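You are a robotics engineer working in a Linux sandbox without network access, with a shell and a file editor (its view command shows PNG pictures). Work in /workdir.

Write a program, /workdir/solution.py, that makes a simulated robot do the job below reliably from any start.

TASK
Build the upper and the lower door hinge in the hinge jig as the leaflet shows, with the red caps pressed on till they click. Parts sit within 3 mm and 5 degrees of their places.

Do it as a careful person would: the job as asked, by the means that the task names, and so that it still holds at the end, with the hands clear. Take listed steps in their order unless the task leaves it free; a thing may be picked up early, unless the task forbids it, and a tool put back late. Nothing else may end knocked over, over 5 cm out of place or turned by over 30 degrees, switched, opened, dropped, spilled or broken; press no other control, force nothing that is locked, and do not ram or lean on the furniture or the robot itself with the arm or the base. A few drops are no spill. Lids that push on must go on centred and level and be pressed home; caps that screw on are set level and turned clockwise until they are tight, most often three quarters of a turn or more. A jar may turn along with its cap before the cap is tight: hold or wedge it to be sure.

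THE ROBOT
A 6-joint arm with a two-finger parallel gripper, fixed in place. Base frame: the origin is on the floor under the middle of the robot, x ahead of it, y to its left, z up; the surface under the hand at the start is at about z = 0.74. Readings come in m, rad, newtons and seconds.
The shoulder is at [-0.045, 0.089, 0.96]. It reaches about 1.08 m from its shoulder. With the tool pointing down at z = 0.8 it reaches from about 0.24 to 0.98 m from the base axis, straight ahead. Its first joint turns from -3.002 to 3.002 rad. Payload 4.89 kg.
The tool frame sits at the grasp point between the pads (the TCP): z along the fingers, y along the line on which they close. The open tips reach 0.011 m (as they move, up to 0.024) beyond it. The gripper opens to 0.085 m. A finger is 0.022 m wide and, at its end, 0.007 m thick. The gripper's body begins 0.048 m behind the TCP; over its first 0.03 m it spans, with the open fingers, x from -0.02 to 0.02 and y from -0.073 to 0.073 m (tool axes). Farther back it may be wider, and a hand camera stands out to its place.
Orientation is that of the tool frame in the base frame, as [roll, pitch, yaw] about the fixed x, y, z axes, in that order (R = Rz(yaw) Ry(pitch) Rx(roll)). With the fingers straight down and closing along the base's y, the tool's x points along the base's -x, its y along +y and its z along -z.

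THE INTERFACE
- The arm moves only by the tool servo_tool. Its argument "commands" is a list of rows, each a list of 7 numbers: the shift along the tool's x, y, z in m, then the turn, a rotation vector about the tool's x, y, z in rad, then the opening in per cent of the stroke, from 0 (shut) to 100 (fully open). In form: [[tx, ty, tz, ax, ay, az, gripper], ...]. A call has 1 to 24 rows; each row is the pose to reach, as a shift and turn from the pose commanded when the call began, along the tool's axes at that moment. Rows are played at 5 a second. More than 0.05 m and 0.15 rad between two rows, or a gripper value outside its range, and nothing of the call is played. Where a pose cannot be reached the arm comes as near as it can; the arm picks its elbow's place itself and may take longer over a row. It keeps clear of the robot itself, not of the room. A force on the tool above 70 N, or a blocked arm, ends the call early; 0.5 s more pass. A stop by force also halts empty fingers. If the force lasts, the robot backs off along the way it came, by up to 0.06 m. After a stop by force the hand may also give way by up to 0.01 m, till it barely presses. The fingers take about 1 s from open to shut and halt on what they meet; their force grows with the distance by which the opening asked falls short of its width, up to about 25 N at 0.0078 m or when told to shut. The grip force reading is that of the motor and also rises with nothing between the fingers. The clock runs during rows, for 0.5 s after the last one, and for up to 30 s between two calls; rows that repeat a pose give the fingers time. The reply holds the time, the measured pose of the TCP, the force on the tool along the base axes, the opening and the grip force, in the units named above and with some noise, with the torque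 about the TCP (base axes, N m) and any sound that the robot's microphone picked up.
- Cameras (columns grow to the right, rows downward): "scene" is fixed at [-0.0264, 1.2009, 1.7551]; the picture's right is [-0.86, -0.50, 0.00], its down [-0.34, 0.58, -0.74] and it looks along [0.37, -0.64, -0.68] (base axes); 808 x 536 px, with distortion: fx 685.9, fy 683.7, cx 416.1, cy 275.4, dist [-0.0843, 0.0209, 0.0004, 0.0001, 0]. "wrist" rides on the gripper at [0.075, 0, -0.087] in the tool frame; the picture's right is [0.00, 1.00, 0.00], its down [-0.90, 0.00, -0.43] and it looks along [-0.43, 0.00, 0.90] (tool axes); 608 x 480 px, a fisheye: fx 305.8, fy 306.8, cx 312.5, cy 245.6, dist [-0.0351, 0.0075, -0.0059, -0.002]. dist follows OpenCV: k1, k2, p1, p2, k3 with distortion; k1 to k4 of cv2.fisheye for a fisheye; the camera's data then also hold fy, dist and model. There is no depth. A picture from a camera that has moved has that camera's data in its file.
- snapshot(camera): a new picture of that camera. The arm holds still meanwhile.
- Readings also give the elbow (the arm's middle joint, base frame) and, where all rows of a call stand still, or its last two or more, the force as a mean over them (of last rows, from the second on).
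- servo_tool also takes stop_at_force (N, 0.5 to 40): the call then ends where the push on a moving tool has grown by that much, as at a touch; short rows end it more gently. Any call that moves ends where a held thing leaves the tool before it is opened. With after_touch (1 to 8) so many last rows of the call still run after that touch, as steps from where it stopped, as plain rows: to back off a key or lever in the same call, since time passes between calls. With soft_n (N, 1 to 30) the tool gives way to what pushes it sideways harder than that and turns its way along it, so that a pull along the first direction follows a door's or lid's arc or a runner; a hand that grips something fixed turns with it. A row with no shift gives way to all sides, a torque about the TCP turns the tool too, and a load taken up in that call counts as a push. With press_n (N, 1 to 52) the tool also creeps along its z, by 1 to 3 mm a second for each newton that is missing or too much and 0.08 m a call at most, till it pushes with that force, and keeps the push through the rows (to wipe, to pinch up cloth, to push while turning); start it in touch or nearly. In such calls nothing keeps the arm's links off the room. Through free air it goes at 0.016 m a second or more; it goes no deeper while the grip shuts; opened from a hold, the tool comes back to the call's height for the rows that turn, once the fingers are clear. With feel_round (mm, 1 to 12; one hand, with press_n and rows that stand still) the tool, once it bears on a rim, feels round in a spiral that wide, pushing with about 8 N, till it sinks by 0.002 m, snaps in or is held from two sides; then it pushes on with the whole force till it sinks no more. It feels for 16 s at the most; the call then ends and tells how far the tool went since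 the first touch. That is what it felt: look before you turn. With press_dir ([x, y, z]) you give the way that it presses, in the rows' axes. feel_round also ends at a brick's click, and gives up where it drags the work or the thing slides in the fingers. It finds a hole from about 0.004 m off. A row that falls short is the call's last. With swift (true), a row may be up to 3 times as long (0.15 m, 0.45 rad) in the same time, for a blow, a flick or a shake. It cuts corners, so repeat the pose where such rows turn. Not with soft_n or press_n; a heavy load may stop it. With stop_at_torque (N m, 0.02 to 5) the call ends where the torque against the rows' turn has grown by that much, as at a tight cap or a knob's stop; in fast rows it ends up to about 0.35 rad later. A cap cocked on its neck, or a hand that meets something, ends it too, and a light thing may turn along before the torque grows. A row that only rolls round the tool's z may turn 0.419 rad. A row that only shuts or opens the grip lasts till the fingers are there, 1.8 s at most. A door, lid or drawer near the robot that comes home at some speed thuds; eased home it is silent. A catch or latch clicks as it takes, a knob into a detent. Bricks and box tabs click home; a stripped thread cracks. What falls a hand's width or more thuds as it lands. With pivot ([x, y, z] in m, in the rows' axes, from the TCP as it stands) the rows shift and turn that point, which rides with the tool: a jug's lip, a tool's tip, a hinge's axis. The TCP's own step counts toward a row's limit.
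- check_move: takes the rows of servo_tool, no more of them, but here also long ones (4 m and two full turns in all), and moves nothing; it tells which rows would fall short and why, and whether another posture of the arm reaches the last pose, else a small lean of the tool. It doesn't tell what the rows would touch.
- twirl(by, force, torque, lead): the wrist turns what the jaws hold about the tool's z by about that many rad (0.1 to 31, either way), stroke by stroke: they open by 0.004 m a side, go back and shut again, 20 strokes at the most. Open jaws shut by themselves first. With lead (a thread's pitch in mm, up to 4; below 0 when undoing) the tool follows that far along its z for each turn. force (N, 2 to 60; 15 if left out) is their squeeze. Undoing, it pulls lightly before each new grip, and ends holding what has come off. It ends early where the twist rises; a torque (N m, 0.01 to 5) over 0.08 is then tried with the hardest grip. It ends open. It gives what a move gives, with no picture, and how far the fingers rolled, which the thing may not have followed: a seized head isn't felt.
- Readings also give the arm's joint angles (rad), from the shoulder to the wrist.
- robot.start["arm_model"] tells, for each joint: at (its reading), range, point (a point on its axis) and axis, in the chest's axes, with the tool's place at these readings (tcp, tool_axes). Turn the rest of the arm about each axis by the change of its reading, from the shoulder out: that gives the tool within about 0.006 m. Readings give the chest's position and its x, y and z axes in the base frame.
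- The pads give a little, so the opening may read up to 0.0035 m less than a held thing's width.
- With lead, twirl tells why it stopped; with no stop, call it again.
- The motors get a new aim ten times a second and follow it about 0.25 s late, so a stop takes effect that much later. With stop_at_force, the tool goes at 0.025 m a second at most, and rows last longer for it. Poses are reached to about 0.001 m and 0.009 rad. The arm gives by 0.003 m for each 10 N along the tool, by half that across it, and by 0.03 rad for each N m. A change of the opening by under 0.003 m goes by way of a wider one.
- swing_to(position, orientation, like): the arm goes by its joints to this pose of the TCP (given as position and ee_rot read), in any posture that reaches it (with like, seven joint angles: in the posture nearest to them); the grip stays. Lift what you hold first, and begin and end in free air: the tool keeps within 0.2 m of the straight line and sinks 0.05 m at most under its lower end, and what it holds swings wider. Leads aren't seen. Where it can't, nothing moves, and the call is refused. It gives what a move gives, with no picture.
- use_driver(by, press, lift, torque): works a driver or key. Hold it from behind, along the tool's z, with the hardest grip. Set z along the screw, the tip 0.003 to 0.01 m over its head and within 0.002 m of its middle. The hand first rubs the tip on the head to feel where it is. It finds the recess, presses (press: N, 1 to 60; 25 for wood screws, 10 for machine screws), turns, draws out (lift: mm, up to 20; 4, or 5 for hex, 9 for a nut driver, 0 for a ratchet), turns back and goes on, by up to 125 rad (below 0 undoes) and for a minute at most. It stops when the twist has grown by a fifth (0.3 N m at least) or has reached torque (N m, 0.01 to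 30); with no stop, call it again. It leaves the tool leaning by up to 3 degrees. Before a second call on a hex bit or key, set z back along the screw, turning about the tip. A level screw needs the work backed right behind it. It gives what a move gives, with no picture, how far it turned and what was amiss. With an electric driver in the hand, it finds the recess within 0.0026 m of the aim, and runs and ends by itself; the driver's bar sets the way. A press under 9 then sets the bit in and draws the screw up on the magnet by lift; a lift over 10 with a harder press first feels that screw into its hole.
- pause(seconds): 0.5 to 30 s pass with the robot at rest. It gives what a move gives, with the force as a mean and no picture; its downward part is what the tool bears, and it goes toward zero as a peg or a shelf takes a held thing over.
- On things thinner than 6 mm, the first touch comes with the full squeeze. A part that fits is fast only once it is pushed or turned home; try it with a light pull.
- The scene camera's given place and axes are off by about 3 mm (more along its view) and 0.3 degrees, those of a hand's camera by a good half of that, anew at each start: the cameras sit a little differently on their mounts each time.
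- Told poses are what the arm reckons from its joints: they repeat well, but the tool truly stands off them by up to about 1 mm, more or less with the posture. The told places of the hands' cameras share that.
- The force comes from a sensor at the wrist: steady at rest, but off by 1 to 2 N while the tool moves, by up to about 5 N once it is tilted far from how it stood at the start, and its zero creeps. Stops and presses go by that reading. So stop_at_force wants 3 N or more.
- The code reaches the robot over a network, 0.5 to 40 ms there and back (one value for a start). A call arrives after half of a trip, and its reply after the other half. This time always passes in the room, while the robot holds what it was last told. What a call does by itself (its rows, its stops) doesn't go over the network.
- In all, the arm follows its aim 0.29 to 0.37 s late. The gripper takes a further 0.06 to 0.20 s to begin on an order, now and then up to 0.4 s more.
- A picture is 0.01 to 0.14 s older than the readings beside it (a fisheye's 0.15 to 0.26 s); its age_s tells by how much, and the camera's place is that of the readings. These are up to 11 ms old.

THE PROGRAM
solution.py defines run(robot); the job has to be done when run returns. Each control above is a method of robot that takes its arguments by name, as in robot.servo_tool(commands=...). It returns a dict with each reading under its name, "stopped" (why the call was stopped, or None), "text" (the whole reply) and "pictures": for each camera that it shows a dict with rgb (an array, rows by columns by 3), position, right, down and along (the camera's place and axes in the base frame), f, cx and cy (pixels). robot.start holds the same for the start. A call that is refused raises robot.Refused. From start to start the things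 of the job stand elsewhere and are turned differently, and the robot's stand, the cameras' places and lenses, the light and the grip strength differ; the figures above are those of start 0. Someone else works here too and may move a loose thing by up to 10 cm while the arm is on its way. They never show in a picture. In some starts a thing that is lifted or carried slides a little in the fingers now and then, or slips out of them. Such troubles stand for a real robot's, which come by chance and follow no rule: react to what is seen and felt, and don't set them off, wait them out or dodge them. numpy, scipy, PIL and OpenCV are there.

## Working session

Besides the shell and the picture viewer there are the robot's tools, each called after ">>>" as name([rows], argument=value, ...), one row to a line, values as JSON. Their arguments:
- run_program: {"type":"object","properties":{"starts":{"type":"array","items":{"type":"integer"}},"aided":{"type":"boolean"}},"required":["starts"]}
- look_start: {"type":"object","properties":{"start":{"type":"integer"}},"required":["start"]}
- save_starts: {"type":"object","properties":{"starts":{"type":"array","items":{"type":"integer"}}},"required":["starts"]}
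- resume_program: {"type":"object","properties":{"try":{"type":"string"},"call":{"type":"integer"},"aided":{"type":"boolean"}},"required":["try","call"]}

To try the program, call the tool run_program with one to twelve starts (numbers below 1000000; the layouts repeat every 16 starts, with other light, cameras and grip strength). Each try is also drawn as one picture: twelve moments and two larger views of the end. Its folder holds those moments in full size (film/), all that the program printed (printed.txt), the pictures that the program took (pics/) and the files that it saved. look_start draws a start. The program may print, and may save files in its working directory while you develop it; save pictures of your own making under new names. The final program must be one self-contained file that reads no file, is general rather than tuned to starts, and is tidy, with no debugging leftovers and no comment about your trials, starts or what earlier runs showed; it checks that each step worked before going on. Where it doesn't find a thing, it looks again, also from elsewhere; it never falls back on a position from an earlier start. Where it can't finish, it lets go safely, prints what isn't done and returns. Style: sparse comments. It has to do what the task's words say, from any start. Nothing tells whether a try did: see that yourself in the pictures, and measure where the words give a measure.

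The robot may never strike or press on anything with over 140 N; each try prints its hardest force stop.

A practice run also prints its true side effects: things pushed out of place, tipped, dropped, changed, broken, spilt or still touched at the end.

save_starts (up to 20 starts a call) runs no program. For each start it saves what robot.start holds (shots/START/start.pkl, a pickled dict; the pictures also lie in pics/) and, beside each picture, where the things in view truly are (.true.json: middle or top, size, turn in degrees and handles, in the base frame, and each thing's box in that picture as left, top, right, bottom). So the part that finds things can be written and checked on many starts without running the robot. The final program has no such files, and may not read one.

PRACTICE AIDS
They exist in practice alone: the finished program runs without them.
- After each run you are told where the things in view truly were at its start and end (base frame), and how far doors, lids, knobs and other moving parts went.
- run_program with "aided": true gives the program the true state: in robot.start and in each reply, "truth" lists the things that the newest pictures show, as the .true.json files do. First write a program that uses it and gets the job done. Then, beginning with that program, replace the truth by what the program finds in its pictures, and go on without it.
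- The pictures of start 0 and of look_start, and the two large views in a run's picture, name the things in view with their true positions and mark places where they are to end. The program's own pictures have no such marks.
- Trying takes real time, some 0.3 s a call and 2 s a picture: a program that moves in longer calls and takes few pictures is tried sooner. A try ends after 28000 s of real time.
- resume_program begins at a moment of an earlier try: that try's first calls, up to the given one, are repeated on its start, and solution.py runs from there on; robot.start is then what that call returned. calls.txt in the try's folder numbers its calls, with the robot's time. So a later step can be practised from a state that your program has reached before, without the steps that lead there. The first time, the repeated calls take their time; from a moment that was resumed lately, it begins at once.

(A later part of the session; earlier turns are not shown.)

```bash
cd /workdir/dev; cat src/f_parts.py; cat spy.py; cat sm.py; cat lg.py
```

```text
# ---------------------------------------------------------------- the loose parts

UPRIGHT, INVERTED = 0, 1
ROUND = ('pin', 'bush', 'washer', 'cap')
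WORK_AREA = ((-475, 650), (-338, 460))
SIGHT = 0.48
ROOM = Shape(Box(-2000, 655, 465, 600, -14, 1500), Box(655, 800, -900, 600, -14, 1500),
             Box(-690, -478, -68, 158, -14, 40), Box(-2000, -550, -68, 158, -14, 105), Box(-2000, -690, -340, 465, -14, 280),
             step=400)


def resting(kind, down):
    """The part's pose on a table when this direction of its own points down; its middle is over the origin."""
    down, shape = np.array(down) / norm(np.array(down)), SHAPES[kind]
    axis = np.cross(down, -Z) if abs(down[2]) < 1 else Y
    R = turn(axis / norm(axis) * np.arccos(-down[2]))
    return Pose(-(R @ shape.middle) * (1, 1, 0) - Z * (shape.hull @ R[2]).min(), R)


def ways_to_rest(kind):
    if kind in ROUND:
        return {'pin': [-Z, (1, 0, 0.091)], 'bush': [-Z, Z, (1, 0, 0.417), (1, 0, 0.12)], 'washer': [-Z], 'cap': [-Z, Z, X]}[kind]
    eye, _, plate = SHAPES[kind].solids
    side, top = (plate.hi[0] - eye.radius) / (plate.lo[1] + 3 * MM), (plate.hi[2] - eye.z1) / (plate.lo[1] + eye.radius)
    return [-Z, (0, -top, 1), Y, (1, -side, 0), (-1, -side, 0)]


RESTS = {kind: [resting(kind, down) for down in ways_to_rest(kind)] for kind in SHAPES}


class Part:
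    def __init__(self, kind, rest, pose, quality=1.0, doubt=0.0):
        self.kind, self.rest, self.pose, self.quality, self.doubt = kind, rest, pose, quality, doubt
        self.shape = SHAPES[kind]

    @property
    def middle(self):
        return self.pose(self.shape.middle)

    @property
    def odd(self):
        """Whether it has fallen over."""
        return self.rest != UPRIGHT and (self.kind, self.rest) != ('bush', INVERTED)

    @property
    def spins(self):
        """Whether it looks the same at any turn about the vertical."""
        return self.kind in ROUND and abs(RESTS[self.kind][self.rest].R[2, 2]) > 0.99


class World:
    """What is known of the bench: the fixtures, the loose parts and the parts in the jig."""

    def __init__(self, jig):
        self.jig, self.board, self.leaflet = jig, None, None
        self.loose, self.built, self.views = [], [], []

    @property
    def bench(self):
        return self.jig.p[2] - JIG_THICKNESS

    def floor(self, point):
        if self.board is not None and BOARD.distance(self.board.inv()(point) * (1, 1, 0) + Z * MM) < 0:
            return self.bench + BOARD_TOP
        return self.jig.p[2] if JIG.solids[0].distance(self.jig.inv()(point) * (1, 1, 0) - Z * MM) < 0 else self.bench

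    def heights(self, point):
        """The heights at which a part may rest about here."""
        return {self.floor(point + d) for d in Tube.spokes(4) * 0.008}

    def peg_seats(self):
        """The parts that the board's pegs may hold."""
        seats = [('bush', INVERTED, peg, BOARD_TOP) for peg in BUSH_PEGS] + [('washer', UPRIGHT, peg, WASHER_SEAT) for peg in WASHER_PEGS]
        return [Part(kind, rest, self.board @ flat(x * MM, y * MM, height, 0) @ RESTS[kind][rest])
                for kind, rest, (x, y), height in seats if self.board is not None]

    def tall_things(self):
        things = [(JIG, self.jig), (ROOM, self.jig)] + [(part.shape, part.pose) for part in self.built]
        return things + ([] if self.leaflet is None else [(LEAFLET_SHEET, self.leaflet @ LEAFLET_SLOPE)])

    def witnesses(self, view, spot):
        """Up to two earlier views that show a spot from other sides."""
        chosen = [view]
        for other in sorted(self.views, key=lambda other: norm(other.pose.p - spot)):
            ways = [(v.pose.p - spot) / norm(v.pose.p - spot) for v in chosen + [other]]
            if (len(chosen) < 3 and norm(other.pose.p - spot) < SIGHT and max(way @ ways[-1] for way in ways[:-1]) < 0.96
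                    and other.within(other.project(spot + Tube.spokes(4) * 0.01)).all()
                    and not any(shape.hides(pose.inv()(spot[None]), pose.inv()(other.pose.p))[0] for shape, pose in self.tall_things())):
                chosen.append(other)
        return chosen[1:]

    def free_area(self, view):
        """The pixels that show the work area, away from the hand and the fixtures."""
        area = view.rectangle(self.jig, *WORK_AREA, -14)
        fixtures = [(JIG, self.jig)] + [(part.shape, part.pose) for part in self.built]
        if self.leaflet is not None:
            fixtures += [(LEAFLET_SHEET, self.leaflet @ LEAFLET_SLOPE), (LEAFLET_FOOT, self.leaflet)]
        return area & view.open & ~grow(sum(view.silhouette(*fixture) for fixture in fixtures) > 0, 2)

    def figure(self, view):
        """How unlike the bench or the board each pixel is."""
        if view.figure is not None:
            return view.figure
        figure = np.maximum(ramp(np.hypot(view.red, view.blue), 0.07, 0.15), ramp(abs(view.light + 0.1), 0.45, 0.75))
        if self.board is not None:
            top, foot = (view.rectangle(self.board, (-110, 110), (-100, 100), z) for z in (10, 0))
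            inner = ~grow(~top, 2) & view.open
            if inner.sum() > 100:
                maps = np.dstack([view.red / 0.13, view.blue / 0.16, view.light / 0.45])
                off = maps - np.median(maps[inner], 0)
                rim = np.minimum(figure, ramp(norm(off[..., :2]), 1, 1.6))
                figure = np.where(inner, ramp(norm(off), 0.7, 1.3), np.where(grow(top | foot, 3), rim, figure))
        view.figure = np.float32(figure)
        return view.figure


# The ranges of a part's redness, blueness, shadows and highlights, as logarithms relative to the bench.
FINISHES = {'pin': ((0.1, 0.36), (-0.16, 0.18), (-0.7, 0.2), (-0.2, 0.9)),
            'bush': ((0.24, 0.66), (-1.0, -0.1), (-1.3, 0.1), (-0.3, 0.9)),
            'washer': ((0.08, 0.3), (-0.03, 0.2), (-0.2, 0.6), (0.35, 0.9)),
            'cap': ((0.9, 1.5), (-0.28, 0.15), (-1.9, -0.3), (-0.8, 0.1)),
            'bracket': ((0.08, 0.25), (-0.03, 0.18), (-2.2, -0.6), (-1.1, 0.05)),
            'leaf': ((0.08, 0.22), (0.02, 0.2), (-0.8, 0.2), (0.2, 0.95))}


def finish_match(view, kind, pixels, slack=1.0):
    """How well the colours of the pixels suit the kind of part, from 0 to 1."""
    if not view.red[pixels].size:
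        return 0.0
    values = np.r_[np.percentile(view.red[pixels], 70), np.percentile(view.blue[pixels], 30), np.percentile(view.light[pixels], (15, 85))]
    low, high = np.array(FINISHES[kind.split()[-1]]).T
    return 1 - ramp(norm((values - np.clip(values, low, high)) / (0.15, 0.15, 0.4, 0.2)), 0, slack)


def colour_support(view, part):
    inside = cv2.erode(view.silhouette(part.shape, part.pose), np.ones((2, 2))) > 0
    return finish_match(view, part.kind, inside & view.open)


def region_support(view, world, part):
    """How well the part's silhouette stands out from the bench."""
    inside, figure = view.silhouette(part.shape, part.pose) > 0, world.figure(view)
    ring = grow(inside, 4) & ~grow(inside, 1) & view.open
    inside &= view.open
    return figure[inside].mean() - 0.6 * figure[ring].mean() if inside.any() and ring.any() else 0.0


def settle_on_edges(views, world, part, freedom=1.0):
    """The part fitted to the edges; its quality then tells how well edges, silhouette and colours bear it out."""
    tilt = 0.002 if part.rest == UPRIGHT or part.spins else 0.05
    spread = np.array([0.004, 0.004, 0.4 * MM, tilt, tilt, 1e-4 if part.spins else 0.1]) * freedom ** 3
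    distance = min(norm(view.pose.p - part.middle) for view in views)
    reaches = np.maximum(np.array([3, 2, 1.4, 1]) * freedom * views[0].focal[0] * MM / distance, 2)
    pose, share, seen = refine(views, part.shape, part.pose, spread, reaches, world.tall_things()[2:])
    part = Part(part.kind, part.rest, pose, doubt=distance / max(seen, 0.1) ** 2)
    colour, region = np.mean([(colour_support(view, part), region_support(view, world, part)) for view in views], 0)
    part.quality = (0.65 * share + 0.35 * region) * (0.35 + 0.65 * colour) * min(1, 0.6 + seen / 2)
    return part


def evidence(part, world, witnesses):
    """What speaks for one reading of a blob. Earlier views count, but little where the part may since have been moved."""
    backing = [max(settle_on_edges([view], world, part, 0.4).quality, part.quality - 0.4) for view in witnesses]
    return (np.mean([part.quality, np.mean(backing or part.quality)]) - 0.33 - 0.05 * part.odd) * part.shape.radius ** 0.7


def guesses(view, world, patch, pixels, area, odd):
    """The likeliest pose of each kind of part, in each way of resting, for a blob of pixels."""
    centre, limit = np.mean(pixels[::-1], 1), max(np.ptp(pixels, axis=1)) / 2 * patch.zoom + 6
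    spot = view.on_plane(centre, world.bench + 0.015)[0]
    for kind, shape in SHAPES.items():
        if not finish_match(view, kind, pixels, 1.7) or kind not in ROUND and area < 400 * MM ** 2:
            continue
        for (rest, lie), height in itertools.product(enumerate(RESTS[kind]), world.heights(spot)):
            part = Part(kind, rest, lie)
            if part.odd != odd:
                continue
            level, middle, yaw = height + lie(shape.middle)[2], centre, 0
            for swings, reach in ((np.arange(0, 360, 20 if kind in ('bush', 'cap') else 12), limit), ((0, -4, 4), 8), ((0, -1.5, 1.5), 4)):
                x, y, _ = view.on_plane(middle, level)[0]
                trials = [(*patch.slide(shape, flat(x, y, height, angle) @ lie, reach), angle)
                          for angle in ([0] if part.spins else yaw + np.radians(swings))]
                score, shift, yaw = max(trials, key=lambda trial: trial[0])
                middle = middle + shift
            x, y, _ = view.on_plane(middle, level)[0]
            part.pose, part.quality = flat(x, y, height, yaw) @ lie, score * (1 + finish_match(view, kind, pixels, 1.7)) / 2
            if score > 0.15 and height in world.heights(part.middle):
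                yield part


def collide(a, b):
    return min(p.shape.distance(p.pose.inv()(q.middle)) for p, q in ((a, b), (b, a))) < 6 * MM


def find_parts(view, world, near=None, within=np.inf):
    """The loose parts that a view shows, or those within a distance of a point."""
    known, figure = world.free_area(view), world.figure(view)
    left = cv2.morphologyEx(np.uint8((figure > 0.5) & known), cv2.MORPH_CLOSE, np.ones((2, 2)))
    left = cv2.morphologyEx(left, cv2.MORPH_OPEN, cv2.getStructuringElement(cv2.MORPH_ELLIPSE, (5, 5)))
    found = []

    def fitted(part):
        part = settle_on_edges([view], world, part, 0.5 if part.kind == 'pin' and part.odd else 1)
        inside = (view.silhouette(part.shape, part.pose) > 0) & view.open
        fresh = ramp(left[inside].sum() / max(inside.sum(), 1), 0, 0.3 if part.kind == 'pin' and not part.odd else 0.55)
        part.quality *= fresh * (not any(collide(part, other) for other in found))
        return part

    def accept(part):
        found.append(part)
        inside = view.silhouette(part.shape, part.pose) > 0
        left[grow(inside, 3)], known[inside] = 0, False

    def wanted(spots, sizes):
        return (norm(spots - view.pose.p) < SIGHT) & (near is None or norm((spots - near)[..., :2]) < within + sizes)

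    for part in [fitted(seat) for seat in world.peg_seats() if wanted(seat.middle, 0.01)]:
        if part.quality > 0.55 and min(norm(part.middle - seat.middle) for seat in world.peg_seats()) < 0.004:
            accept(part)
    while True:
        _, labels, stats, centres = cv2.connectedComponentsWithStats(left)
        spots = view.on_plane(np.nan_to_num(centres), world.bench + 0.015)
        scales = view.focal[0] / norm(spots - view.pose.p)
        areas = stats[:, 4] / scales ** 2
        areas = areas * (np.arange(len(areas)) > 0) * wanted(spots, np.sqrt(areas) / 2)
        k = np.argmax(areas)
        if areas[k] < 70 * MM ** 2:
            return found
        pixels = np.nonzero(labels == k)
        radius = min(max(stats[k, 2:4]) / 2 + 0.06 * scales[k], 260)
        patch = Patch(view, centres[k], radius, min(1, 800 / scales[k]), figure, np.float32(known))
        options, witnesses = [], world.witnesses(view, spots[k])
        for odd in (False, True):
            likely = sorted(guesses(view, world, patch, pixels, areas[k], odd), key=lambda part: -part.quality)
            options += [(evidence(part, world, witnesses), part) for part in map(fitted, likely[:5]) if part.quality > 0.52]
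            _, best = max(options, key=lambda option: option[0], default=(0, None))
            covered = grow(view.silhouette(best.shape, best.pose), 3)[pixels].mean() if best else 0
            if areas[k] < 180 * MM ** 2 or covered > 0.6 and best.quality > 0.72:
                break
        if covered:
            accept(best)
        else:
            left[pixels] = 0
import pickle as _pk, time as _tm, traceback as _tb
_LOG=[]; _T=[0.0]; _N=[0]; _VIEWS=[]
def _ps(P): return f'({P.p[0]*1e3:.1f},{P.p[1]*1e3:.1f},{P.p[2]*1e3:.1f}) y{np.degrees(P.yaw):.1f} t{np.degrees(np.arccos(np.clip(P.R[2,2],-1,1))):.1f}'
def _f(a):
    if isinstance(a,Part): return f'{a.kind}/{a.rest} {_ps(Pose(a.middle,a.pose.R))} q{a.quality:.2f}'
    if isinstance(a,Pose): return _ps(a)
    if isinstance(a,Plan): return f"plan c{a.cost:.2f} w{a.grasp.width*1e3:.0f} pick {_ps(a.pick.tool)} o{a.pick.opening*1e3:.0f} {'jig' if a.into_jig else 'SPOT'} {_ps(a.place.tool)}"
    if isinstance(a,(list,tuple)): return '['+', '.join(_f(x) for x in a if not isinstance(x,View))+']'
    if isinstance(a,(float,np.floating)): return f'{a:.4f}'
    return str(a)
def _say(*a): print(f'[{_N[0]:3d} {_T[0]:5.0f}s]',*a)
class _Spy:
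    def __init__(s,r): s._r=r; s.start=r.start; s.Refused=r.Refused
    def __getattr__(s,n):
        def call(**k):
            try: r=getattr(s._r,n)(**k)
            except s.Refused as e: _say('REFUSED',n,e); raise
            _N[0]+=1; _T[0]=r.get('t',_T[0])
            _LOG.append((n,k,{**r,'pictures':{c:{a:b for a,b in p.items() if a!='rgb'} for c,p in r.get('pictures',{}).items()}}))
            if r.get('stopped') and 'as much as was asked' not in r['stopped']: _say('   STOP',r['stopped'][:110],r['position'],r['force'])
            for l in r['text'].splitlines():
                if l.startswith('heard'): _say('   HEARD',l)
            return r
        return call
def _wrap(cls,name,show):
    fn=getattr(cls,name) if cls else globals()[name]
    def w(*a,**k):
        t=_tm.process_time()
        try: r=fn(*a,**k)
        except Trouble as e:
            if not getattr(e,'said',0): _say('TROUBLE in',name,e); e.said=1
            raise
        m=show(a,r)
        if m is not None: _say(name,m,f'<{_tm.process_time()-t:.1f}s>' if _tm.process_time()-t>2 else '')
        return r
    setattr(cls,name,w) if cls else globals().__setitem__(name,w)
def _keep(a,r):
    b=a[0]; w=b.world
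    _VIEWS.append(dict(call=_N[0],cam='wrist' if r.fisheye else 'scene',tool=(b.arm.pose.p,b.arm.pose.R),gap=b.arm.gap,mount=(b.mount.p,b.mount.R),tint=b.tint,by=_tb.extract_stack()[-3].name,
        load=b.load and (b.load.kind,b.load.pose.p,b.load.pose.R,b.grasp.point),
        world=w and dict(**{k:getattr(w,k) and (getattr(w,k).p,getattr(w,k).R) for k in('jig','board','leaflet')},**{k:[(p.kind,p.rest,p.pose.p,p.pose.R,p.quality,p.doubt) for p in getattr(w,k)] for k in('loose','built')})))
_wrap(Builder,'picture',_keep)
for _n in ('find_jig','find_board','find_leaflet'): _wrap(None,_n,lambda a,r:_f(r))
_wrap(None,'calibrate',lambda a,r:f'{_ps(r[0])} {((MOUNT.inv()@r[1]).p*1e3).round(1)} {(rotvec((MOUNT.inv()@r[1]).R)*1e3).round(1)} q{r[2]:.2f}')
def _truth(): return [t for n,k,r in _LOG[::-1] if n=='snapshot' for t in [r.get('truth',[])]][0]
_KIND={'hinge pin':'pin','flanged bush':'bush','nylon washer':'washer','red locking cap':'cap'}
def _err(kind,pose):
    """true minus believed middle (base, mm), true tilt minus believed, yaw"""
    m=pose(SHAPES[kind].middle); T=[t for t in _truth() if _KIND.get(t['name'],t['name'].replace('hinge ',''))==kind]
    if not T: return ''
    t=min(T,key=lambda t:norm(t['centre']-m))
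    return f" ERR {((t['centre']-m)*1e3).round(1)} tilt {t['tilt']-np.degrees(np.arccos(np.clip(pose.R[2,2],-1,1))):.0f}"+('' if kind in ROUND else f" yaw {np.degrees(wrap(np.radians(t['yaw'])-pose.yaw)):.0f}")
_wrap(Builder,'survey',lambda a,r:' '.join(f"{p.kind.replace(' ','')[:7]}/{p.rest}" for p in sorted(a[0].world.loose,key=lambda p:p.kind)))
_wrap(Builder,'seek',lambda a,r:_f(r[0])+_err(r[0].kind,r[0].pose))
_wrap(Builder,'take',lambda a,r:f'{_f(a[2])} gap {a[0].arm.gap*1e3:.1f}')
_ml=Builder.measure_load
def _ml2(b):
    p=b.load.pose; r=_ml(b); pt=b.grasp.point
    _say('in hand',((b.load.pose(pt)-p(pt))*1e3).round(1),f'{np.degrees(rotvec(b.load.pose.R@p.R.T)[1]):.1f}deg q{b.load.quality:.2f}'+_err(b.load.kind,b.arm.pose@b.load.pose)); return r
Builder.measure_load=_ml2
_wrap(Builder,'lower',lambda a,r:f'short {r*1e3:.1f} off {((a[0].arm.pose.p-a[1].p)*1e3).round(1)[:2]} f{a[0].arm.force}')
_wrap(Builder,'check_seat',lambda a,r:f'{r if r is None else round(r*1e3,1)}'+_err(a[1].kind,a[1].pose))
for _n in ('travel','insert','confirm_load','aim_load','get_bearings'): _wrap(Builder,_n,lambda a,r:None)
_wrap(Builder,'press_cap',lambda a,r:r)
_wrap(Builder,'fit',lambda a,r:f'=== DONE {a[1].kind}')
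_run=run
def run(robot):
    try: _run(_Spy(robot))
    except Exception: print(_tb.format_exc())
    finally:
        _say('cpu',round(_tm.process_time()))
        _pk.dump((_LOG,_VIEWS,{**robot.start,'pictures':{c:{a:b for a,b in p.items() if a!='rgb'} for c,p in robot.start['pictures'].items()}}),open('log.pkl','wb'))
        print('\n'*3+' '*3000)
"""sm.py RUN : anomalies per start"""
import sys,glob,re
import numpy as np
for d in sorted(glob.glob(f'/workdir/runs/{int(sys.argv[1]):03d}_*'),key=lambda d:int(d.split('start')[-1])):
    if len(sys.argv)>2 and d.split('start')[-1] not in sys.argv[2:]: continue
    L=[l.rstrip() for l in open(d+'/printed.txt') if l.strip()]
    print('##',d.split('/')[-1],sum('=== DONE' in l for l in L),'done',L[-1][:40]); n=0; kind=''; sv=0; out=[]
    for l in L:
        show=False
        m=re.search(r'ERR \[(.*?)\] tilt (-?\d+)(?: yaw (-?\d+))?',l); e=np.array(m[1].split(),float) if m else None
        bad=m and (abs(e[:2]).max()>1.9 or abs(e[2])>2.6 or abs(int(m[2]))>2 or m[3] and abs(int(m[3]))>2)
        if ' seek ' in l: kind=l.split('seek ')[1].split(' (')[0]; show=bad
        elif 'in hand' in l: x=re.search(r'hand \[(.*?)\] (\S+)deg q(\S+)',l); show=bad or abs(np.array(x[1].split(),float)).max()>1.5 or abs(float(x[2]))>2 or float(x[3])<.45
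        elif 'lower short' in l: show=abs(float(l.split('short ')[1].split()[0]))>(3.5 if 'cap' not in kind else 6)
        elif 'check_seat' in l: v=l.split('check_seat ')[1].split()[0]; show=bad or v=='None' or abs(float(v))>2.5
        elif ' survey ' in l: sv+=1; show=sv>1; l=l[:20]
        elif ' take ' in l: show='SPOT' in l; l=l[:22]+' SPOT'
        elif 'DONE' in l: n+=1
        elif 'HEARD' in l: show='snap' not in l
        elif any(k in l for k in('find_','calibrate',' cpu ','Both hinges')): pass
        else: show=True
        if show: out.append(f'  {n:2d} {kind[:9]:9s} '+re.sub(r'\s+',' ',l).replace('stopped in row','row')[:135])
    print('\n'.join(out[:int(__import__('os').environ.get('N',10))]))
"""lg.py RUN a b : calls with force, gap, truth of things near the tool"""
from t1 import *
import sys,glob
def load(run):
    d=glob.glob(f'/workdir/runs/{int(run):03d}_*')[0] if str(run).isdigit() else glob.glob(f'/workdir/runs/{run}*')[0]
    return d,*pickle.load(open(d+'/log.pkl','rb'))
def restore(d,st,log):
    import json
    from PIL import Image
    pic=dict(log[st['call']-1][2]['pictures'][st['cam']])
    files=sorted((f for f in glob.glob(d+'/pics/*.png') if '/000_' not in f),key=lambda f:int(f.split('/')[-1].split('_')[0]))
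    pic['rgb']=np.array(Image.open(files[sum(n=='snapshot' for n,_,_ in log[:st['call']-1])]))
    v=View(pic,Pose(*st['tool']),st['gap'],Pose(*st['mount']),st['tint']) if st['cam']=='wrist' else View(pic)
    w=None
    if st['world']:
        W=st['world']; w=World(Pose(*W['jig'])); w.board=W['board'] and Pose(*W['board']); w.leaflet=W['leaflet'] and Pose(*W['leaflet'])
        for k in('loose','built'): setattr(w,k,[Part(a,b,Pose(p,R),q,di) for a,b,p,R,q,di in W[k]])
    return v,w
if __name__=='__main__':
    d,log,views,start=load(sys.argv[1]); a,b=int(sys.argv[2]),int(sys.argv[3]); near=float(sys.argv[4]) if len(sys.argv)>4 else .08
    by={v['call']:v['by'] for v in views}; p=np.zeros(3)
    for i in range(a,b+1):
        n,k,r=log[i-1]
        if n=='snapshot':
            print(i,'snap',by.get(i),'|','; '.join(f"{t['name'].replace('hinge ','')} {np.round(np.array(t['centre'])*1e3).astype(int)} y{t['yaw']:.0f} t{t['tilt']:.0f}" for t in r.get('truth',[]) if 'centre' in t and norm(np.array(t['centre'][:2])-p[:2])<near))
        else:
            p=np.array(r['position'])
            print(i,f"t{r['t']:.0f} rows{len(k.get('commands',[]))}",{a:b for a,b in k.items() if a not in('commands','press_dir')} or '',(p*1e3).round(1),np.degrees(r['ee_rot']).round(1),'f',r['force'],f"gap {r['finger_gap']*1e3:.1f}",(r['stopped'] or '')[:50],r.get('heard',''))
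```

```bash
cd /workdir/dev; cat src/a_shapes.py src/c_view.py
```

```text
"""Builds the two door hinges in the hinge jig, in the order of the leaflet."""
import copy
import functools
import itertools

import cv2
import numpy as np
from scipy.spatial.transform import Rotation

MM = 0.001
X, Y, Z = np.eye(3)
BENCH = 0.74
CORNERS = np.array(list(itertools.product((0, 1), repeat=3)), float)


class Pose:
    def __init__(self, p=(0, 0, 0), R=None):
        self.p = np.array(p, float)
        self.R = np.eye(3) if R is None else np.array(R, float)

    def __matmul__(self, other):
        return Pose(self.p + self.R @ other.p, self.R @ other.R)

    def __call__(self, points):
        return np.asarray(points, float) @ self.R.T + self.p

    def inv(self):
        return Pose(-self.R.T @ self.p, self.R.T)

    def moved(self, shift):
        return Pose(self.p + shift, self.R)

    def raised(self, height):
        return self.moved(Z * height)

    def turned(self, rotvec, about):
        R = turn(rotvec)
        return Pose(about + R @ (self.p - about), R @ self.R)

    @property
    def yaw(self):
        return np.arctan2(self.R[1, 0], self.R[0, 0])


def turn(rotvec):
    return Rotation.from_rotvec(rotvec).as_matrix()


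def rotvec(R):
    return Rotation.from_matrix(R).as_rotvec()


def flat(x, y, z, yaw):
    return Pose((x, y, z), turn(Z * yaw))


def wrap(angle):
    return (angle + np.pi) % (2 * np.pi) - np.pi


def norm(v):
    return np.linalg.norm(v, axis=-1)


def ramp(value, low, high):
    return np.clip((value - low) / (high - low), 0, 1)


# ---------------------------------------------------------------- shapes (sizes in mm)

class Box:
    def __init__(self, x0, x1, y0, y1, z0, z1):
        self.lo = np.array([min(x0, x1), min(y0, y1), z0]) * MM
        self.hi = np.array([max(x0, x1), max(y0, y1), z1]) * MM
        self.hull = self.lo + CORNERS * (self.hi - self.lo)

    def distance(self, P):
        d = np.maximum(self.lo - P, P - self.hi)
        return norm(np.maximum(d, 0)) + np.minimum(d.max(-1), 0)

    def hides(self, P, D, slack):
        a, b = (self.lo + slack - P) / D, (self.hi - slack - P) / D
        thick = (self.hi - self.lo).min() > 2 * slack
        return thick & (np.maximum(np.minimum(a, b).max(1), 0) < np.minimum(np.maximum(a, b).min(1), 1))

    def edges(self, step):
        for i in range(3):
            j, k = (i + 1) % 3, (i + 2) % 3
            n = int((self.hi[i] - self.lo[i]) / step)
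            for a, b in itertools.product((0, 1), repeat=2):
                t = np.zeros((n, 3))
                t[:, i], t[:, j], t[:, k] = np.arange(1, n + 1) / (n + 1), a, b
                sides = np.eye(3)[[j, k]] * [[2 * a - 1], [2 * b - 1]]
                yield self.lo + t * (self.hi - self.lo), np.tile(sides[0], (n, 1)), np.tile(sides[1], (n, 1))

    def outline(self, eye, step):
        return ()


class Tube:
    def __init__(self, bore, radius, z0, z1, x=0, y=0):
        self.bore, self.radius, self.z0, self.z1 = bore * MM, radius * MM, z0 * MM, z1 * MM
        self.centre = np.array([x, y, 0]) * MM
        rim = self.centre + self.spokes(24) * self.radius
        self.hull = np.vstack([rim + Z * self.z0, rim + Z * self.z1])

    @staticmethod
    def spokes(n):
        a = np.arange(n) * 2 * np.pi / n
        return np.stack([np.cos(a), np.sin(a), 0 * a], 1)

    def distance(self, P):
        r = norm(P[..., :2] - self.centre[:2])
        across = np.maximum(r - self.radius, self.bore - r) if self.bore else r - self.radius
        along = np.maximum(self.z0 - P[..., 2], P[..., 2] - self.z1)
        return np.hypot(np.maximum(across, 0), np.maximum(along, 0)) + np.minimum(np.maximum(across, along), 0)

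    def hides(self, P, D, slack):
        t0, t1 = (self.z0 + slack - P[:, 2]) / D[:, 2], (self.z1 - slack - P[:, 2]) / D[:, 2]
        q = P[:, :2] - self.centre[:2]
        a, b, c = (D[:, :2] ** 2).sum(1), (q * D[:, :2]).sum(1), (q * q).sum(1)
        root = np.sqrt(np.maximum(b * b - a * (c - (self.radius - slack) ** 2), 0))
        lo = np.maximum(np.maximum(np.minimum(t0, t1), (-b - root) / a), 0)
        hi = np.minimum(np.minimum(np.maximum(t0, t1), (-b + root) / a), 1)
        widest = np.maximum((a * lo + 2 * b) * lo, (a * hi + 2 * b) * hi) + c
        return (lo < hi) & ((self.bore == 0) | (widest > (self.bore + slack) ** 2))

    def edges(self, step):
        for r, side in ((self.bore, -1), (self.radius, 1)):
            n = int(2 * np.pi * r / step)
            if n:
                out = self.spokes(n)
                for z, up in ((self.z0, -1), (self.z1, 1)):
                    yield self.centre + out * r + Z * z, out * side, np.tile(Z * up, (n, 1))

    def outline(self, eye, step):
        q = (eye - self.centre)[:2]
        n = int((self.z1 - self.z0) / step)
        if norm(q) > 1.5 * self.radius and self.z1 - self.z0 > 4.5 * MM:
            z = self.z0 + np.arange(1, n + 1) / (n + 1) * (self.z1 - self.z0)
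            for side in (-1, 1):
                a = np.arctan2(q[1], q[0]) + side * np.arccos(self.radius / norm(q))
                out = np.array([np.cos(a), np.sin(a), 0])
                yield self.centre + out * self.radius + np.outer(z, Z), np.tile(out, (n, 1))


class Shape:
    def __init__(self, *solids, step=1.0):
        self.solids, self.step = solids, step * MM
        self.hull = np.vstack([s.hull for s in solids])
        self.low, self.high = self.hull.min(0), self.hull.max(0)
        self.middle = (self.low + self.high) / 2
        self.radius = norm(self.hull - self.middle).max()
        P, A, B = map(np.vstack, zip(*(e for s in solids for e in s.edges(self.step))))
        sharp = np.all([self.distance(P + 1e-4 * (i * A + j * B)) > 0 for i, j in ((1, 1), (1, -1), (-1, 1))], 0)
        self.points, self.sides = P[sharp], (A[sharp], B[sharp])

    def distance(self, P):
        return np.min([s.distance(P) for s in self.solids], 0)

    def hides(self, P, eye, slack=0.25 * MM):
        D = eye - P
        D = np.where(abs(D) < 1e-9, 1e-9, D)
        return np.any([s.hides(P, D, slack) for s in self.solids], 0)

    def contour(self, eye):
        """The edge points that the eye sees, their tangents, and whether they lie on an outline."""
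        A, B = self.sides
        sight = eye - self.points
        P, T = [self.points], [np.cross(A, B)]
        rim = [((A * sight).sum(1) > 0) != ((B * sight).sum(1) > 0)]
        for solid in self.solids:
            for points, out in solid.outline(eye, self.step):
                points = points[self.distance(points + 1e-4 * out) > 0]
                P.append(points)
                T.append(np.tile(Z, (len(points), 1)))
                rim.append(np.ones(len(points), bool))
        P, T, rim = np.vstack(P), np.vstack(T), np.concatenate(rim)
        seen = ~self.hides(P, eye)
        return P[seen], T[seen], rim[seen]


def hinge_half(bore, eye, arm, length, half_width, height):
    return Shape(Tube(bore, 14, 0, eye), Box(-6.7, 6.7, 10, length - 3, 0, arm),
                 Box(-half_width, half_width, length - 3.7, length + 3.7, 0, height))


def holder(half, floor, top, opening):
    yield -half, half, -9.5, 9.5, 0, floor
    for s in (-1, 1):
        yield s * half, s * (half - 3.2), -9.5, 9.5, floor, top
        yield s * opening, s * (half - 5.1), -9.5, -6.5, floor, top
        yield s * opening, s * (half - 5.1), 6.5, 9.5, floor, top


def jig_solids():
    yield Box(-110.4, 175.4, -53, 88.3, -14, 0)
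    for x, length in STATIONS:
        yield Tube(11.5, 16.2, 0, 4, x)
        yield Box(x - 23, x + 23, -47, -33, -0.05, 0.3)
        for u0, u1, v0, v1, z0, z1 in holder(34, 4.5, 17, 19):
            yield Box(x + u0, x + u1, length + v0, length + v1, z0, z1)
        for u0, u1, v0, v1, z0, z1 in holder(30, 29.2, 41.3, 15):
            yield Box(x + length + v0, x + length + v1, u0, u1, z0, z1)


STATIONS = ((-67.5, 40), (67.5, 60))
JIG = Shape(*jig_solids(), step=2.5)
JIG_THICKNESS = 14 * MM
SHAPES = {
    'pin': Shape(Tube(0, 11, 0, 4.5), Tube(0, 5, 4.5, 70.5), Tube(0, 3, 70.5, 74)),
    'bush': Shape(Tube(5.5, 12, 0, 4), Tube(5.5, 7, 4, 16), step=0.7),
    'washer': Shape(Tube(5.7, 13, 0, 4), step=0.7),
    'cap': Shape(Tube(5.5, 11, 0, 12), Tube(0, 11, 12, 13.2), Tube(0, 8.2, 13.2, 16), step=0.7),
    'short bracket': hinge_half(6.3, 20, 18, 40, 27.8, 39.7),
    'long bracket': hinge_half(6.3, 20, 18, 60, 27.8, 39.7),
    'short leaf': hinge_half(7.7, 26, 24, 40, 23.8, 35.7),
    'long leaf': hinge_half(7.7, 26, 24, 60, 23.8, 35.7),
}


# ---------------------------------------------------------------- pictures

def sample(image, uv, fill=0):
    shape = uv.shape[:-1]
    uv = uv.reshape(-1, 2).astype(np.float32)
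    rows = len(uv) // 1000 + 1
    padded = np.zeros((rows * 1000, 2), np.float32)
    padded[:len(uv)] = uv
    values = cv2.remap(image, padded.reshape(rows, 1000, 2), None, cv2.INTER_LINEAR, borderValue=fill)
    return values.reshape(rows * 1000, -1)[:len(uv)].reshape(shape + image.shape[2:])


def blur(image, sigma):
    return cv2.GaussianBlur(image, (0, 0), sigma)


def grow(mask, size):
    return cv2.dilate(mask.astype(np.uint8), cv2.getStructuringElement(cv2.MORPH_ELLIPSE, (2 * size + 1,) * 2)) > 0


def bench_tint(logs):
    """The log red/green and blue/green of the commonest green, and the share of the picture that has it."""
    u, v = logs[..., 0] - logs[..., 1], logs[..., 2] - logs[..., 1]
    green = (u + v < -0.18) & (u < 0) & (v < 0.05) & (logs[..., 1] > 3.8)
    counts, us, vs = np.histogram2d(u[green], v[green], 60, [[-0.6, 0.1]] * 2)
    i, j = np.unravel_index(blur(counts, 1.5).argmax(), counts.shape)
    near = green & (abs(u - us[i]) < 0.05) & (abs(v - vs[j]) < 0.05)
    return (np.array([np.median(u[near]), np.median(v[near])]) if near.any() else np.full(2, -0.16)), near.mean()


class View:
    """A picture with its camera. For the wrist camera, tool and gap tell how the hand stood."""

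    def __init__(self, picture, tool=None, gap=STROKE, mount=MOUNT, tint=None):
        self.rgb = np.asarray(picture['rgb'])[..., :3]
        self.size = np.array(self.rgb.shape[1::-1])
        self.focal = np.array([picture['f'], picture.get('fy', picture['f'])], float)
        self.centre = np.array([picture['cx'], picture['cy']], float)
        self.dist = np.array(picture.get('dist', np.zeros(5)), float)
        self.fisheye = picture.get('model') == 'fisheye'
        self.tool, self.gap, self.figure = tool, gap, None
        if tool is None:
            left, _, right = np.linalg.svd(np.array([picture[k] for k in ('right', 'down', 'along')], float).T)
            self.pose = Pose(picture['position'], left @ right)
        else:
            self.pose = tool @ mount
        self.open = self.unmasked()
        self.read_colours(tint)

    def unmasked(self):
        shut = np.zeros(self.rgb.shape[:2], np.uint8)
        if self.fisheye:
            v, u = np.indices(shut.shape)
            shut[np.hypot(u - self.centre[0], v - self.centre[1]) > 0.99 * self.focal[0]] = 1
        self.pad_area = np.zeros_like(shut)
        if self.tool is not None:
            for link in hand_links(self.gap):
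                uv = self.project(self.tool(bar_points(link, 20)))
                cv2.fillConvexPoly(self.pad_area if link[3] == 11 else shut, cv2.convexHull(np.int32(uv.round())), 1)
        self.beside_links = ~grow(shut, 3)
        return self.beside_links & ~grow(self.pad_area, 4)

    def read_colours(self, tint):
        """Colours are taken relative to the bench top, which cancels colour cast and exposure."""
        rgb = blur(self.rgb.astype(np.float32), 0.7)
        logs = np.log(rgb + 4)
        self.tint, share = bench_tint(blur(logs, 1.5)[::2, ::2])
        if tint is not None and (share < 0.1 or norm(self.tint - tint) > 0.05):
            self.tint = tint
        self.red = logs[..., 0] - logs[..., 1] - np.float32(self.tint[0])
        self.blue = logs[..., 2] - logs[..., 1] - np.float32(self.tint[1])
        self.green = ramp(np.hypot(self.red, self.blue), 0.14, 0.06) * (logs[..., 1] > 3.5)
        weight = np.float32((self.green > 0.9) & self.open)
        level = np.median(logs[..., 1][weight > 0]) if weight.any() else np.log(130)
        small = [cv2.resize(a, None, fx=0.25, fy=0.25, interpolation=cv2.INTER_AREA)
                 for a in (weight * logs[..., 1], weight)]
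        local = (blur(small[0], 8) + 0.02 * level) / (blur(small[1], 8) + 0.02)
        self.light = logs[..., 1] - cv2.resize(np.float32(local), tuple(map(int, self.size)))
        lin = (rgb / np.float32(np.exp(level))) ** 1.5 * 66
        self.features = np.dstack([lin.mean(2), 2 * (lin[..., 0] - lin[..., 1]), 2 * (lin[..., 2] - lin[..., 1])])
        steps = norm(self.features[1:] - self.features[:-1])[weight[1:] > 0]
        self.grain = max(float(np.median(steps)) * 0.8, 1.0) if len(steps) > 100 else 2.0

    def tensor(self):
        across, along = (cv2.Sobel(self.features, -1, i, 1 - i, scale=1 / 8) for i in (1, 0))
        return np.dstack([(across ** 2 - along ** 2).sum(2), 2 * (across * along).sum(2), (across ** 2 + along ** 2).sum(2)])

    def edge_field(self, sigma):
        """The doubled angle of the edges' normals as a vector, of length 1 at a clear edge."""
        parts = blur(self.tensor, sigma)
        return parts[..., :2] / (parts[..., 2:] + np.float32(2.2 * self.grain) ** 2)

    def project(self, P, pose=None):
        pose = pose or self.pose
        q, k = (P - pose.p) @ pose.R, self.dist
        if self.fisheye:
            r = np.hypot(q[..., 0], q[..., 1]) + 1e-12
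            t = np.minimum(np.arctan2(r, q[..., 2]), 1.45)
            s = t * t
            xy = q[..., :2] * (t * (1 + s * (k[0] + s * (k[1] + s * (k[2] + s * k[3])))) / r)[..., None]
        else:
            xy = np.clip(q[..., :2] / np.maximum(q[..., 2:], 1e-3), -1.5, 1.5)
            s = (xy * xy).sum(-1, keepdims=True)
            xy = xy * (1 + s * (k[0] + s * (k[1] + s * k[4])) + 2 * (xy * k[3:1:-1]).sum(-1, keepdims=True)) + s * k[3:1:-1]
        return xy * self.focal + self.centre

    def on_plane(self, uv, height):
        K = np.array([[self.focal[0], 0, self.centre[0]], [0, self.focal[1], self.centre[1]], [0, 0, 1]])
        undo = cv2.fisheye.undistortPoints if self.fisheye else cv2.undistortPoints
        xy = undo(np.array(uv, float).reshape(-1, 1, 2), K, self.dist).reshape(-1, 2)
        rays = np.column_stack([xy, np.ones(len(xy))]) @ self.pose.R.T
        return self.pose.p + rays * ((height - self.pose.p[2]) / np.minimum(rays[:, 2:], -1e-3))

    def within(self, uv, mask=None):
        return sample(np.float32(self.open if mask is None else mask), uv) > 0.99

    def rectangle(self, pose, xs, ys, z):
        """The pixels that show a level rectangle (mm)."""
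        corners = np.array([(xs[i], ys[j], z) for i, j in ((0, 0), (1, 0), (1, 1), (0, 1), (0, 0))]) * MM
        border = self.project(pose(np.vstack([np.linspace(a, b, 60) for a, b in zip(corners, corners[1:])])))
        return cv2.fillPoly(np.zeros(self.open.shape, np.uint8), [np.int32(border.round())], 1) > 0

    def silhouette(self, shape, pose, origin=(0, 0), size=None, zoom=1):
        mask = np.zeros((self.size if size is None else size)[::-1], np.uint8)
        for solid in shape.solids:
            points = solid.hull
            if isinstance(solid, Box) and shape.radius > 0.06:
                points = np.vstack([e[0] for e in solid.edges(0.02)] + [points])
            uv = (self.project(pose(points)) - origin) * zoom * 16
            cv2.fillConvexPoly(mask, cv2.convexHull(np.int32(uv.round())), 1, shift=4)
        return mask
```

```bash
cd /workdir/dev; cat src/d_fixtures.py src/e_fit.py; ls ../runs/008_start40 ../runs/008_start32
```

```text
# ---------------------------------------------------------------- the jig, the peg board and the leaflet

BOARD_TOP, WASHER_SEAT = 10 * MM, 19 * MM
BOARD = Shape(Box(-110, 110, -100, 100, 0, 10), step=4)
BUSH_PEGS, WASHER_PEGS = [(x, -65) for x in (-78, -26, 26, 78)], [(-78, 0), (-26, 0)]
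PEGS = Shape(*(Tube(0, 4, 10, 20, *peg) for peg in BUSH_PEGS), *(Tube(0, 7, 10, 26, *peg) for peg in WASHER_PEGS))
LEAFLET_SLOPE = Pose((0, 0, 0), turn(-X * 0.49))
LEAFLET_SHEET = Shape(Box(-217, 217, -2, 6, -5, 305), step=10)
LEAFLET_BULK = Shape(Box(-215, 215, -4, 30, -10, 305), step=100)
LEAFLET_FOOT = Shape(Box(-217, 217, -4, 200, 0, 4), step=10)


def lattice(xs, ys, zs):
    return np.stack(np.meshgrid(xs, ys, zs), -1).reshape(-1, 3) * MM


def frame_points(x, y, z, n=8):
    t = np.linspace(0.08, 0.92, n)
    return np.vstack([lattice(x[0] + t * (x[1] - x[0]), y, [z]), lattice(x, y[0] + t * (y[1] - y[0]), [z])])


def colour_map(view, name):
    red, blue, light = view.red, view.blue, view.light
    if name == 'green':
        return view.green
    if name == 'yellow':
        return ramp(blue, -0.4, -0.65) * ramp(red, 0.15, 0.25)
    if name == 'slate':
        return ramp(blue - red, -0.02, 0.04) * ramp(blue, 0.12, 0.18) * ramp(red, -0.05, 0.05) * ramp(light, 0.45, 0.3)
    if name == 'wood':
        return ramp(red, 0.17, 0.25) * ramp(red, 0.7, 0.55) * ramp(blue, 0.02, -0.05) * ramp(blue, -0.6, -0.45)
    return ramp(light, 0.15, 0.3) * ramp(red, 0.04, 0.1) * ramp(abs(red - blue), 0.25, 0.15)


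def best_place(views, marks, anchors, yaws, height, anchor=(0, 0, 0)):
    """The flat pose at which the marks (points, colour, weight) agree best with the pictures."""
    maps = [[np.float32(np.dstack([blur(np.float32(colour_map(v, name)), 1.0) * 2 - 1, v.open]) * v.open[..., None])
             for _, name, _ in marks] for v in views]

    def score(places):
        c, s = np.cos(places[:, 2:]), np.sin(places[:, 2:])
        total = np.zeros(len(places))
        for k, (points, _, weight) in enumerate(marks):
            q = points - anchor
            P = np.stack([places[:, :1] + c * q[:, 0] - s * q[:, 1], places[:, 1:2] + s * q[:, 0] + c * q[:, 1],
                          height + points[:, 2] + 0 * c], -1)
            votes, seen = sum(sample(m[k], v.project(P)).mean(1) for v, m in zip(views, maps)).T
            total += weight * votes / np.maximum(seen, 1)
        return total / sum(abs(m[2]) for m in marks)

    places = np.array([(*a[:2], yaw) for a in anchors for yaw in yaws])
    if not len(places):
        return None, -1
    scores = np.concatenate([score(part) for part in np.array_split(places, len(places) // 2000 + 1)])
    found = []
    for place in places[np.argsort(-scores)[:4]]:
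        for size in (1, 0.6, 0.3, 0.15, 0.08):
            near = place + np.array(list(itertools.product(range(-2, 3), repeat=3))) * (0.008, 0.008, 0.04) * size
            scores = score(near)
            place = near[scores >= scores.max() - 1e-3].mean(0)
        found.append((scores.max(), place))
    quality, (x, y, yaw) = max(found, key=lambda f: f[0])
    return flat(x, y, height, yaw) @ Pose(-np.array(anchor) * (1, 1, 0)), quality


def spots_of(views, name, height, cell):
    spots = [np.zeros((0, 3))]
    for view in views:
        uv = np.argwhere((colour_map(view, name) > 0.8) & view.open)[::3, ::-1]
        if len(uv):
            spots.append(view.on_plane(uv, height))
    spots = np.vstack(spots)
    spots = spots[norm(spots[:, :2]) < 1.25]
    cells, counts = np.unique((spots / cell).round(), axis=0, return_counts=True)
    return cells[np.argsort(-counts)[:250]] * cell


def find_jig(views):
    holders = np.vstack([p for x, length in STATIONS for p in (
        lattice(x + np.linspace(-27, 27, 5), [length], [8]), lattice([x + length], np.linspace(-24, 24, 5), [20, 34]))])
    rings = np.vstack([Tube.spokes(6) * 0.014 + (x * MM, 0, 0.004) for x, _ in STATIONS])
    marks = [(holders, 'yellow', 1), (rings, 'yellow', 0.5), (frame_points((-100, 165), (-50, 80), 0), 'slate', 1),
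             (frame_points((-128, 192), (-70, 105), -14), 'slate', -0.5)]
    top = BENCH + JIG_THICKNESS
    return best_place(views, marks, spots_of(views, 'yellow', top + 0.03, 0.014), np.arange(-np.pi, np.pi, 0.12),
                      top, (0.1275, 0, 0))


def find_board(views, jig):
    marks = [(frame_points((-103, 103), (-93, 93), 10), 'wood', 1), (lattice([-50, 0, 50], [-40, 50], [10]), 'wood', 0.5),
             (frame_points((-120, 120), (-110, 110), 5), 'wood', -1)]
    bench = jig.p[2] - JIG_THICKNESS
    return best_place(views, marks, spots_of(views, 'wood', bench, 0.025), jig.yaw + np.arange(-0.7, 0.71, 0.1), bench)


def find_leaflet(views, jig):
    border = frame_points((-204, 204), (6, 294), 0, 12)[:, [0, 2, 1]]
    beside = lattice([-220, 220], [0], np.linspace(40, 280, 7))
    marks = [(LEAFLET_SLOPE(border), 'white', 1), (LEAFLET_SLOPE(beside), 'white', -0.5),
             (lattice(np.linspace(-200, 200, 14), [-8], [0]), 'white', -0.7)]
    anchors = jig(lattice(np.arange(-260, 330, 20), np.arange(90, 420, 12), [0]))
    return best_place(views, marks, anchors, jig.yaw + np.arange(-0.36, 0.37, 0.06), jig.p[2] - JIG_THICKNESS)


# ---------------------------------------------------------------- fitting shapes to the edges in pictures

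ORIGIN = Pose()


def nudged(pose, x, about=(0, 0, 0)):
    return pose.turned(x[3:6], pose(about)).moved(x[:3])


class Sight:
    """A shape looked for in a view. placing(x) is its pose in the camera's frame; blockers may hide it."""

    def __init__(self, view, shape, placing, blockers=(), mask=None):
        self.view, self.shape, self.placing, self.mask = view, shape, placing, mask
        self.blockers = [(other, pose.inv() @ view.pose) for other, pose in blockers]

    def contour(self, x):
        """Visible edge points, their pixels and normals, the length in pixels that each stands for, and the outline."""
        pose = self.placing(x)
        P, T, rim = self.shape.contour(pose.inv().p)
        uv = self.view.project(pose(P), ORIGIN)
        along = self.view.project(pose(P + self.shape.step * T), ORIGIN) - uv
        seen = self.view.within(uv, self.mask) & (norm(along) > 0.1)
        for other, camera in self.blockers:
            seen[seen] = ~other.hides(camera(pose(P[seen])), camera.p, MM)
        length = norm(along[seen])
        return P[seen], uv[seen], along[seen][:, ::-1] * (1, -1) / length[:, None], length, rim[seen]

    def nearest_edges(self, uv, normals, reach):
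        """How far along each normal the most likely edge lies, and how strong it is."""
        offsets = np.arange(-reach - 1, reach + 1.01, 0.5)
        line = uv[:, None] + offsets[:, None] * normals[:, None]
        beside = (normals[:, ::-1] * (1, -1))[:, None]
        profile = sum(sample(self.view.features, line + k * beside) for k in (-1, 0, 1)) / 3
        slope = norm(profile[:, 2:] - profile[:, :-2])
        before, here, after, offsets = slope[:, :-2], slope[:, 1:-1], slope[:, 2:], offsets[2:-2]
        merit = ((here >= after) & (here > before)) * np.sqrt(here) * np.exp(-0.5 * (offsets / (0.6 * reach)) ** 2)
        best = np.arange(len(uv)), merit.argmax(1)
        bend = np.minimum(before[best] - 2 * here[best] + after[best], -1e-6)
        found = merit[best] > 0
        return (offsets[best[1]] + 0.25 * (before[best] - after[best]) / bend) * found, here[best] * found

    def support(self, x):
        """The share of the visible contour that lies on edges, and its length in pixels."""
        _, uv, normals, length, rim = self.contour(x)
        if len(uv) < 8:
            return 0.0, 0.0
        offset, strength = self.nearest_edges(uv, normals, 2.5)
        good = ramp(abs(offset), 1.7, 0.7) * ramp(strength / self.view.grain, 1.3, 3)
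        return np.average(good, weights=length * (0.5 + rim)), length.sum()

    def visible(self, x):
        return len(self.contour(x)[0]) / len(self.shape.contour(self.placing(x).inv().p)[0])


def adjust(sights, spread, reaches, x=None):
    """The parameters, each expected within its spread, that lay the contours on the edges."""
    spread = np.array(spread, float)
    x = np.zeros(len(spread)) if x is None else np.array(x, float)
    for reach in reaches:
        blocks = []
        for sight in sights:
            P, uv, normals, length, _ = sight.contour(x)
            if len(P) < 8:
                continue
            offset, strength = sight.nearest_edges(uv, normals, reach)
            moved = sight.view.project(np.array([sight.placing(x + d)(P) for d in np.eye(len(x)) * 1e-5]), ORIGIN)
            slopes = ((moved - uv) * normals).sum(-1).T / 1e-5 * spread
            blocks.append((slopes, offset, np.minimum(length / 6, 1) * ramp(strength / sight.view.grain, 1.3, 6)))
        if not blocks:
            break
        slopes, offset, weight = map(np.concatenate, zip(*blocks))
        change = np.zeros(len(x))
        for _ in range(6):
            w = weight / (0.5 ** 2 + (slopes @ change - offset) ** 2 * (2 / reach) ** 2)
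            change = np.linalg.solve(slopes.T @ (slopes * w[:, None]) + np.eye(len(x)), slopes.T @ (w * offset) - x / spread)
        x = x + change * spread
    return x


def refine(views, shape, pose, spread, reaches, blockers=()):
    """A pose fitted to the views, the share of its visible contour that they support, and the share that is visible."""
    cameras = [view.pose.inv() for view in views]
    sights = [Sight(view, shape, lambda x, camera=camera: camera @ nudged(pose, x), blockers)
              for view, camera in zip(views, cameras)]
    x = adjust(sights, spread, reaches)
    shares, lengths = np.array([sight.support(x) for sight in sights]).T
    return nudged(pose, x), shares @ lengths / (lengths.sum() + 10), max(sight.visible(x) for sight in sights)


class Patch:
    """A piece of a picture in which contours are slid about to find where they fit best."""

    def __init__(self, view, centre, radius, zoom, figure, known):
        self.view, self.zoom, self.size = view, zoom, np.full(2, int(2 * radius * zoom) + 1)
        self.origin = np.asarray(centre, float) - radius
        warp = np.float32([[1 / zoom, 0, self.origin[0]], [0, 1 / zoom, self.origin[1]]])
        self.field = cv2.warpAffine(np.dstack([view.edge_field(0.75 / zoom), 2 * figure - 1]) * known[..., None], warp,
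                                    tuple(map(int, self.size)), flags=cv2.INTER_LINEAR | cv2.WARP_INVERSE_MAP)

    def slide(self, shape, pose, limit, filled=0.4):
        """The best score of the shape within limit cells of its pose, and the shift in pixels that gives it."""
        P, T, rim = shape.contour(pose.inv()(self.view.pose.p))
        uv = self.view.project(pose(P))
        along = self.view.project(pose(P + shape.step * T)) - uv
        q = ((uv - self.origin) * self.zoom).round().astype(int)
        corner, size = q.min(0) - 3, np.ptp(q, axis=0) + 7
        low = np.maximum(corner - int(limit), 0)
        high = np.minimum(corner + size + int(limit), self.size)
        if (high - low < size).any():
            return -1.0, np.zeros(2)
        template = np.zeros((size[1], size[0], 3), np.float32)
        weight, angle = norm(along) * (0.5 + rim), 2 * np.arctan2(-along[:, 0], along[:, 1])
        votes = np.column_stack([np.cos(angle), np.sin(angle), 0 * angle]) * (weight / weight.sum())[:, None]
        np.add.at(template, tuple((q - corner).T[::-1]), votes * (1 - filled))
        inside = self.view.silhouette(shape, pose, self.origin + corner / self.zoom, size, self.zoom) > 0
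        ring = grow(inside, 3) & ~inside
        template[..., 2] = filled * (0.6 * inside / max(inside.sum(), 1) - 0.4 * ring / max(ring.sum(), 1))
        scores = cv2.matchTemplate(self.field[low[1]:high[1], low[0]:high[0]], template, cv2.TM_CCORR)
        _, best, _, where = cv2.minMaxLoc(scores)
        return best, (low + where - corner) / self.zoom


def calibrate(views, jig):
    """The jig's pose and the wrist camera's mount, from views of the jig and of the finger pads."""
    mount = lambda x: MOUNT @ nudged(ORIGIN, x[6:])
    sights = []
    for view in views:
        sights.append(Sight(view, JIG, lambda x, v=view: (v.tool @ mount(x)).inv() @ nudged(jig, x)))
        sights.append(Sight(view, pads(view.gap), lambda x: mount(x).inv(), mask=view.beside_links))
    spread = [0.01, 0.01, 0.002, 0.003, 0.003, 0.05] + [0.002] * 3 + [0.004] * 3
    x = adjust(sights, spread, (9, 7, 5, 4, 3, 2.5, 2, 2))
    return nudged(jig, x), mount(x), np.mean([sight.support(x)[0] for sight in sights[::2]])
../runs/008_start32:
calls.txt
film
film.png
log.pkl
pics
printed.txt
solution.py

../runs/008_start40:
calls.txt
film
film.png
pics
printed.txt
solution.py
```

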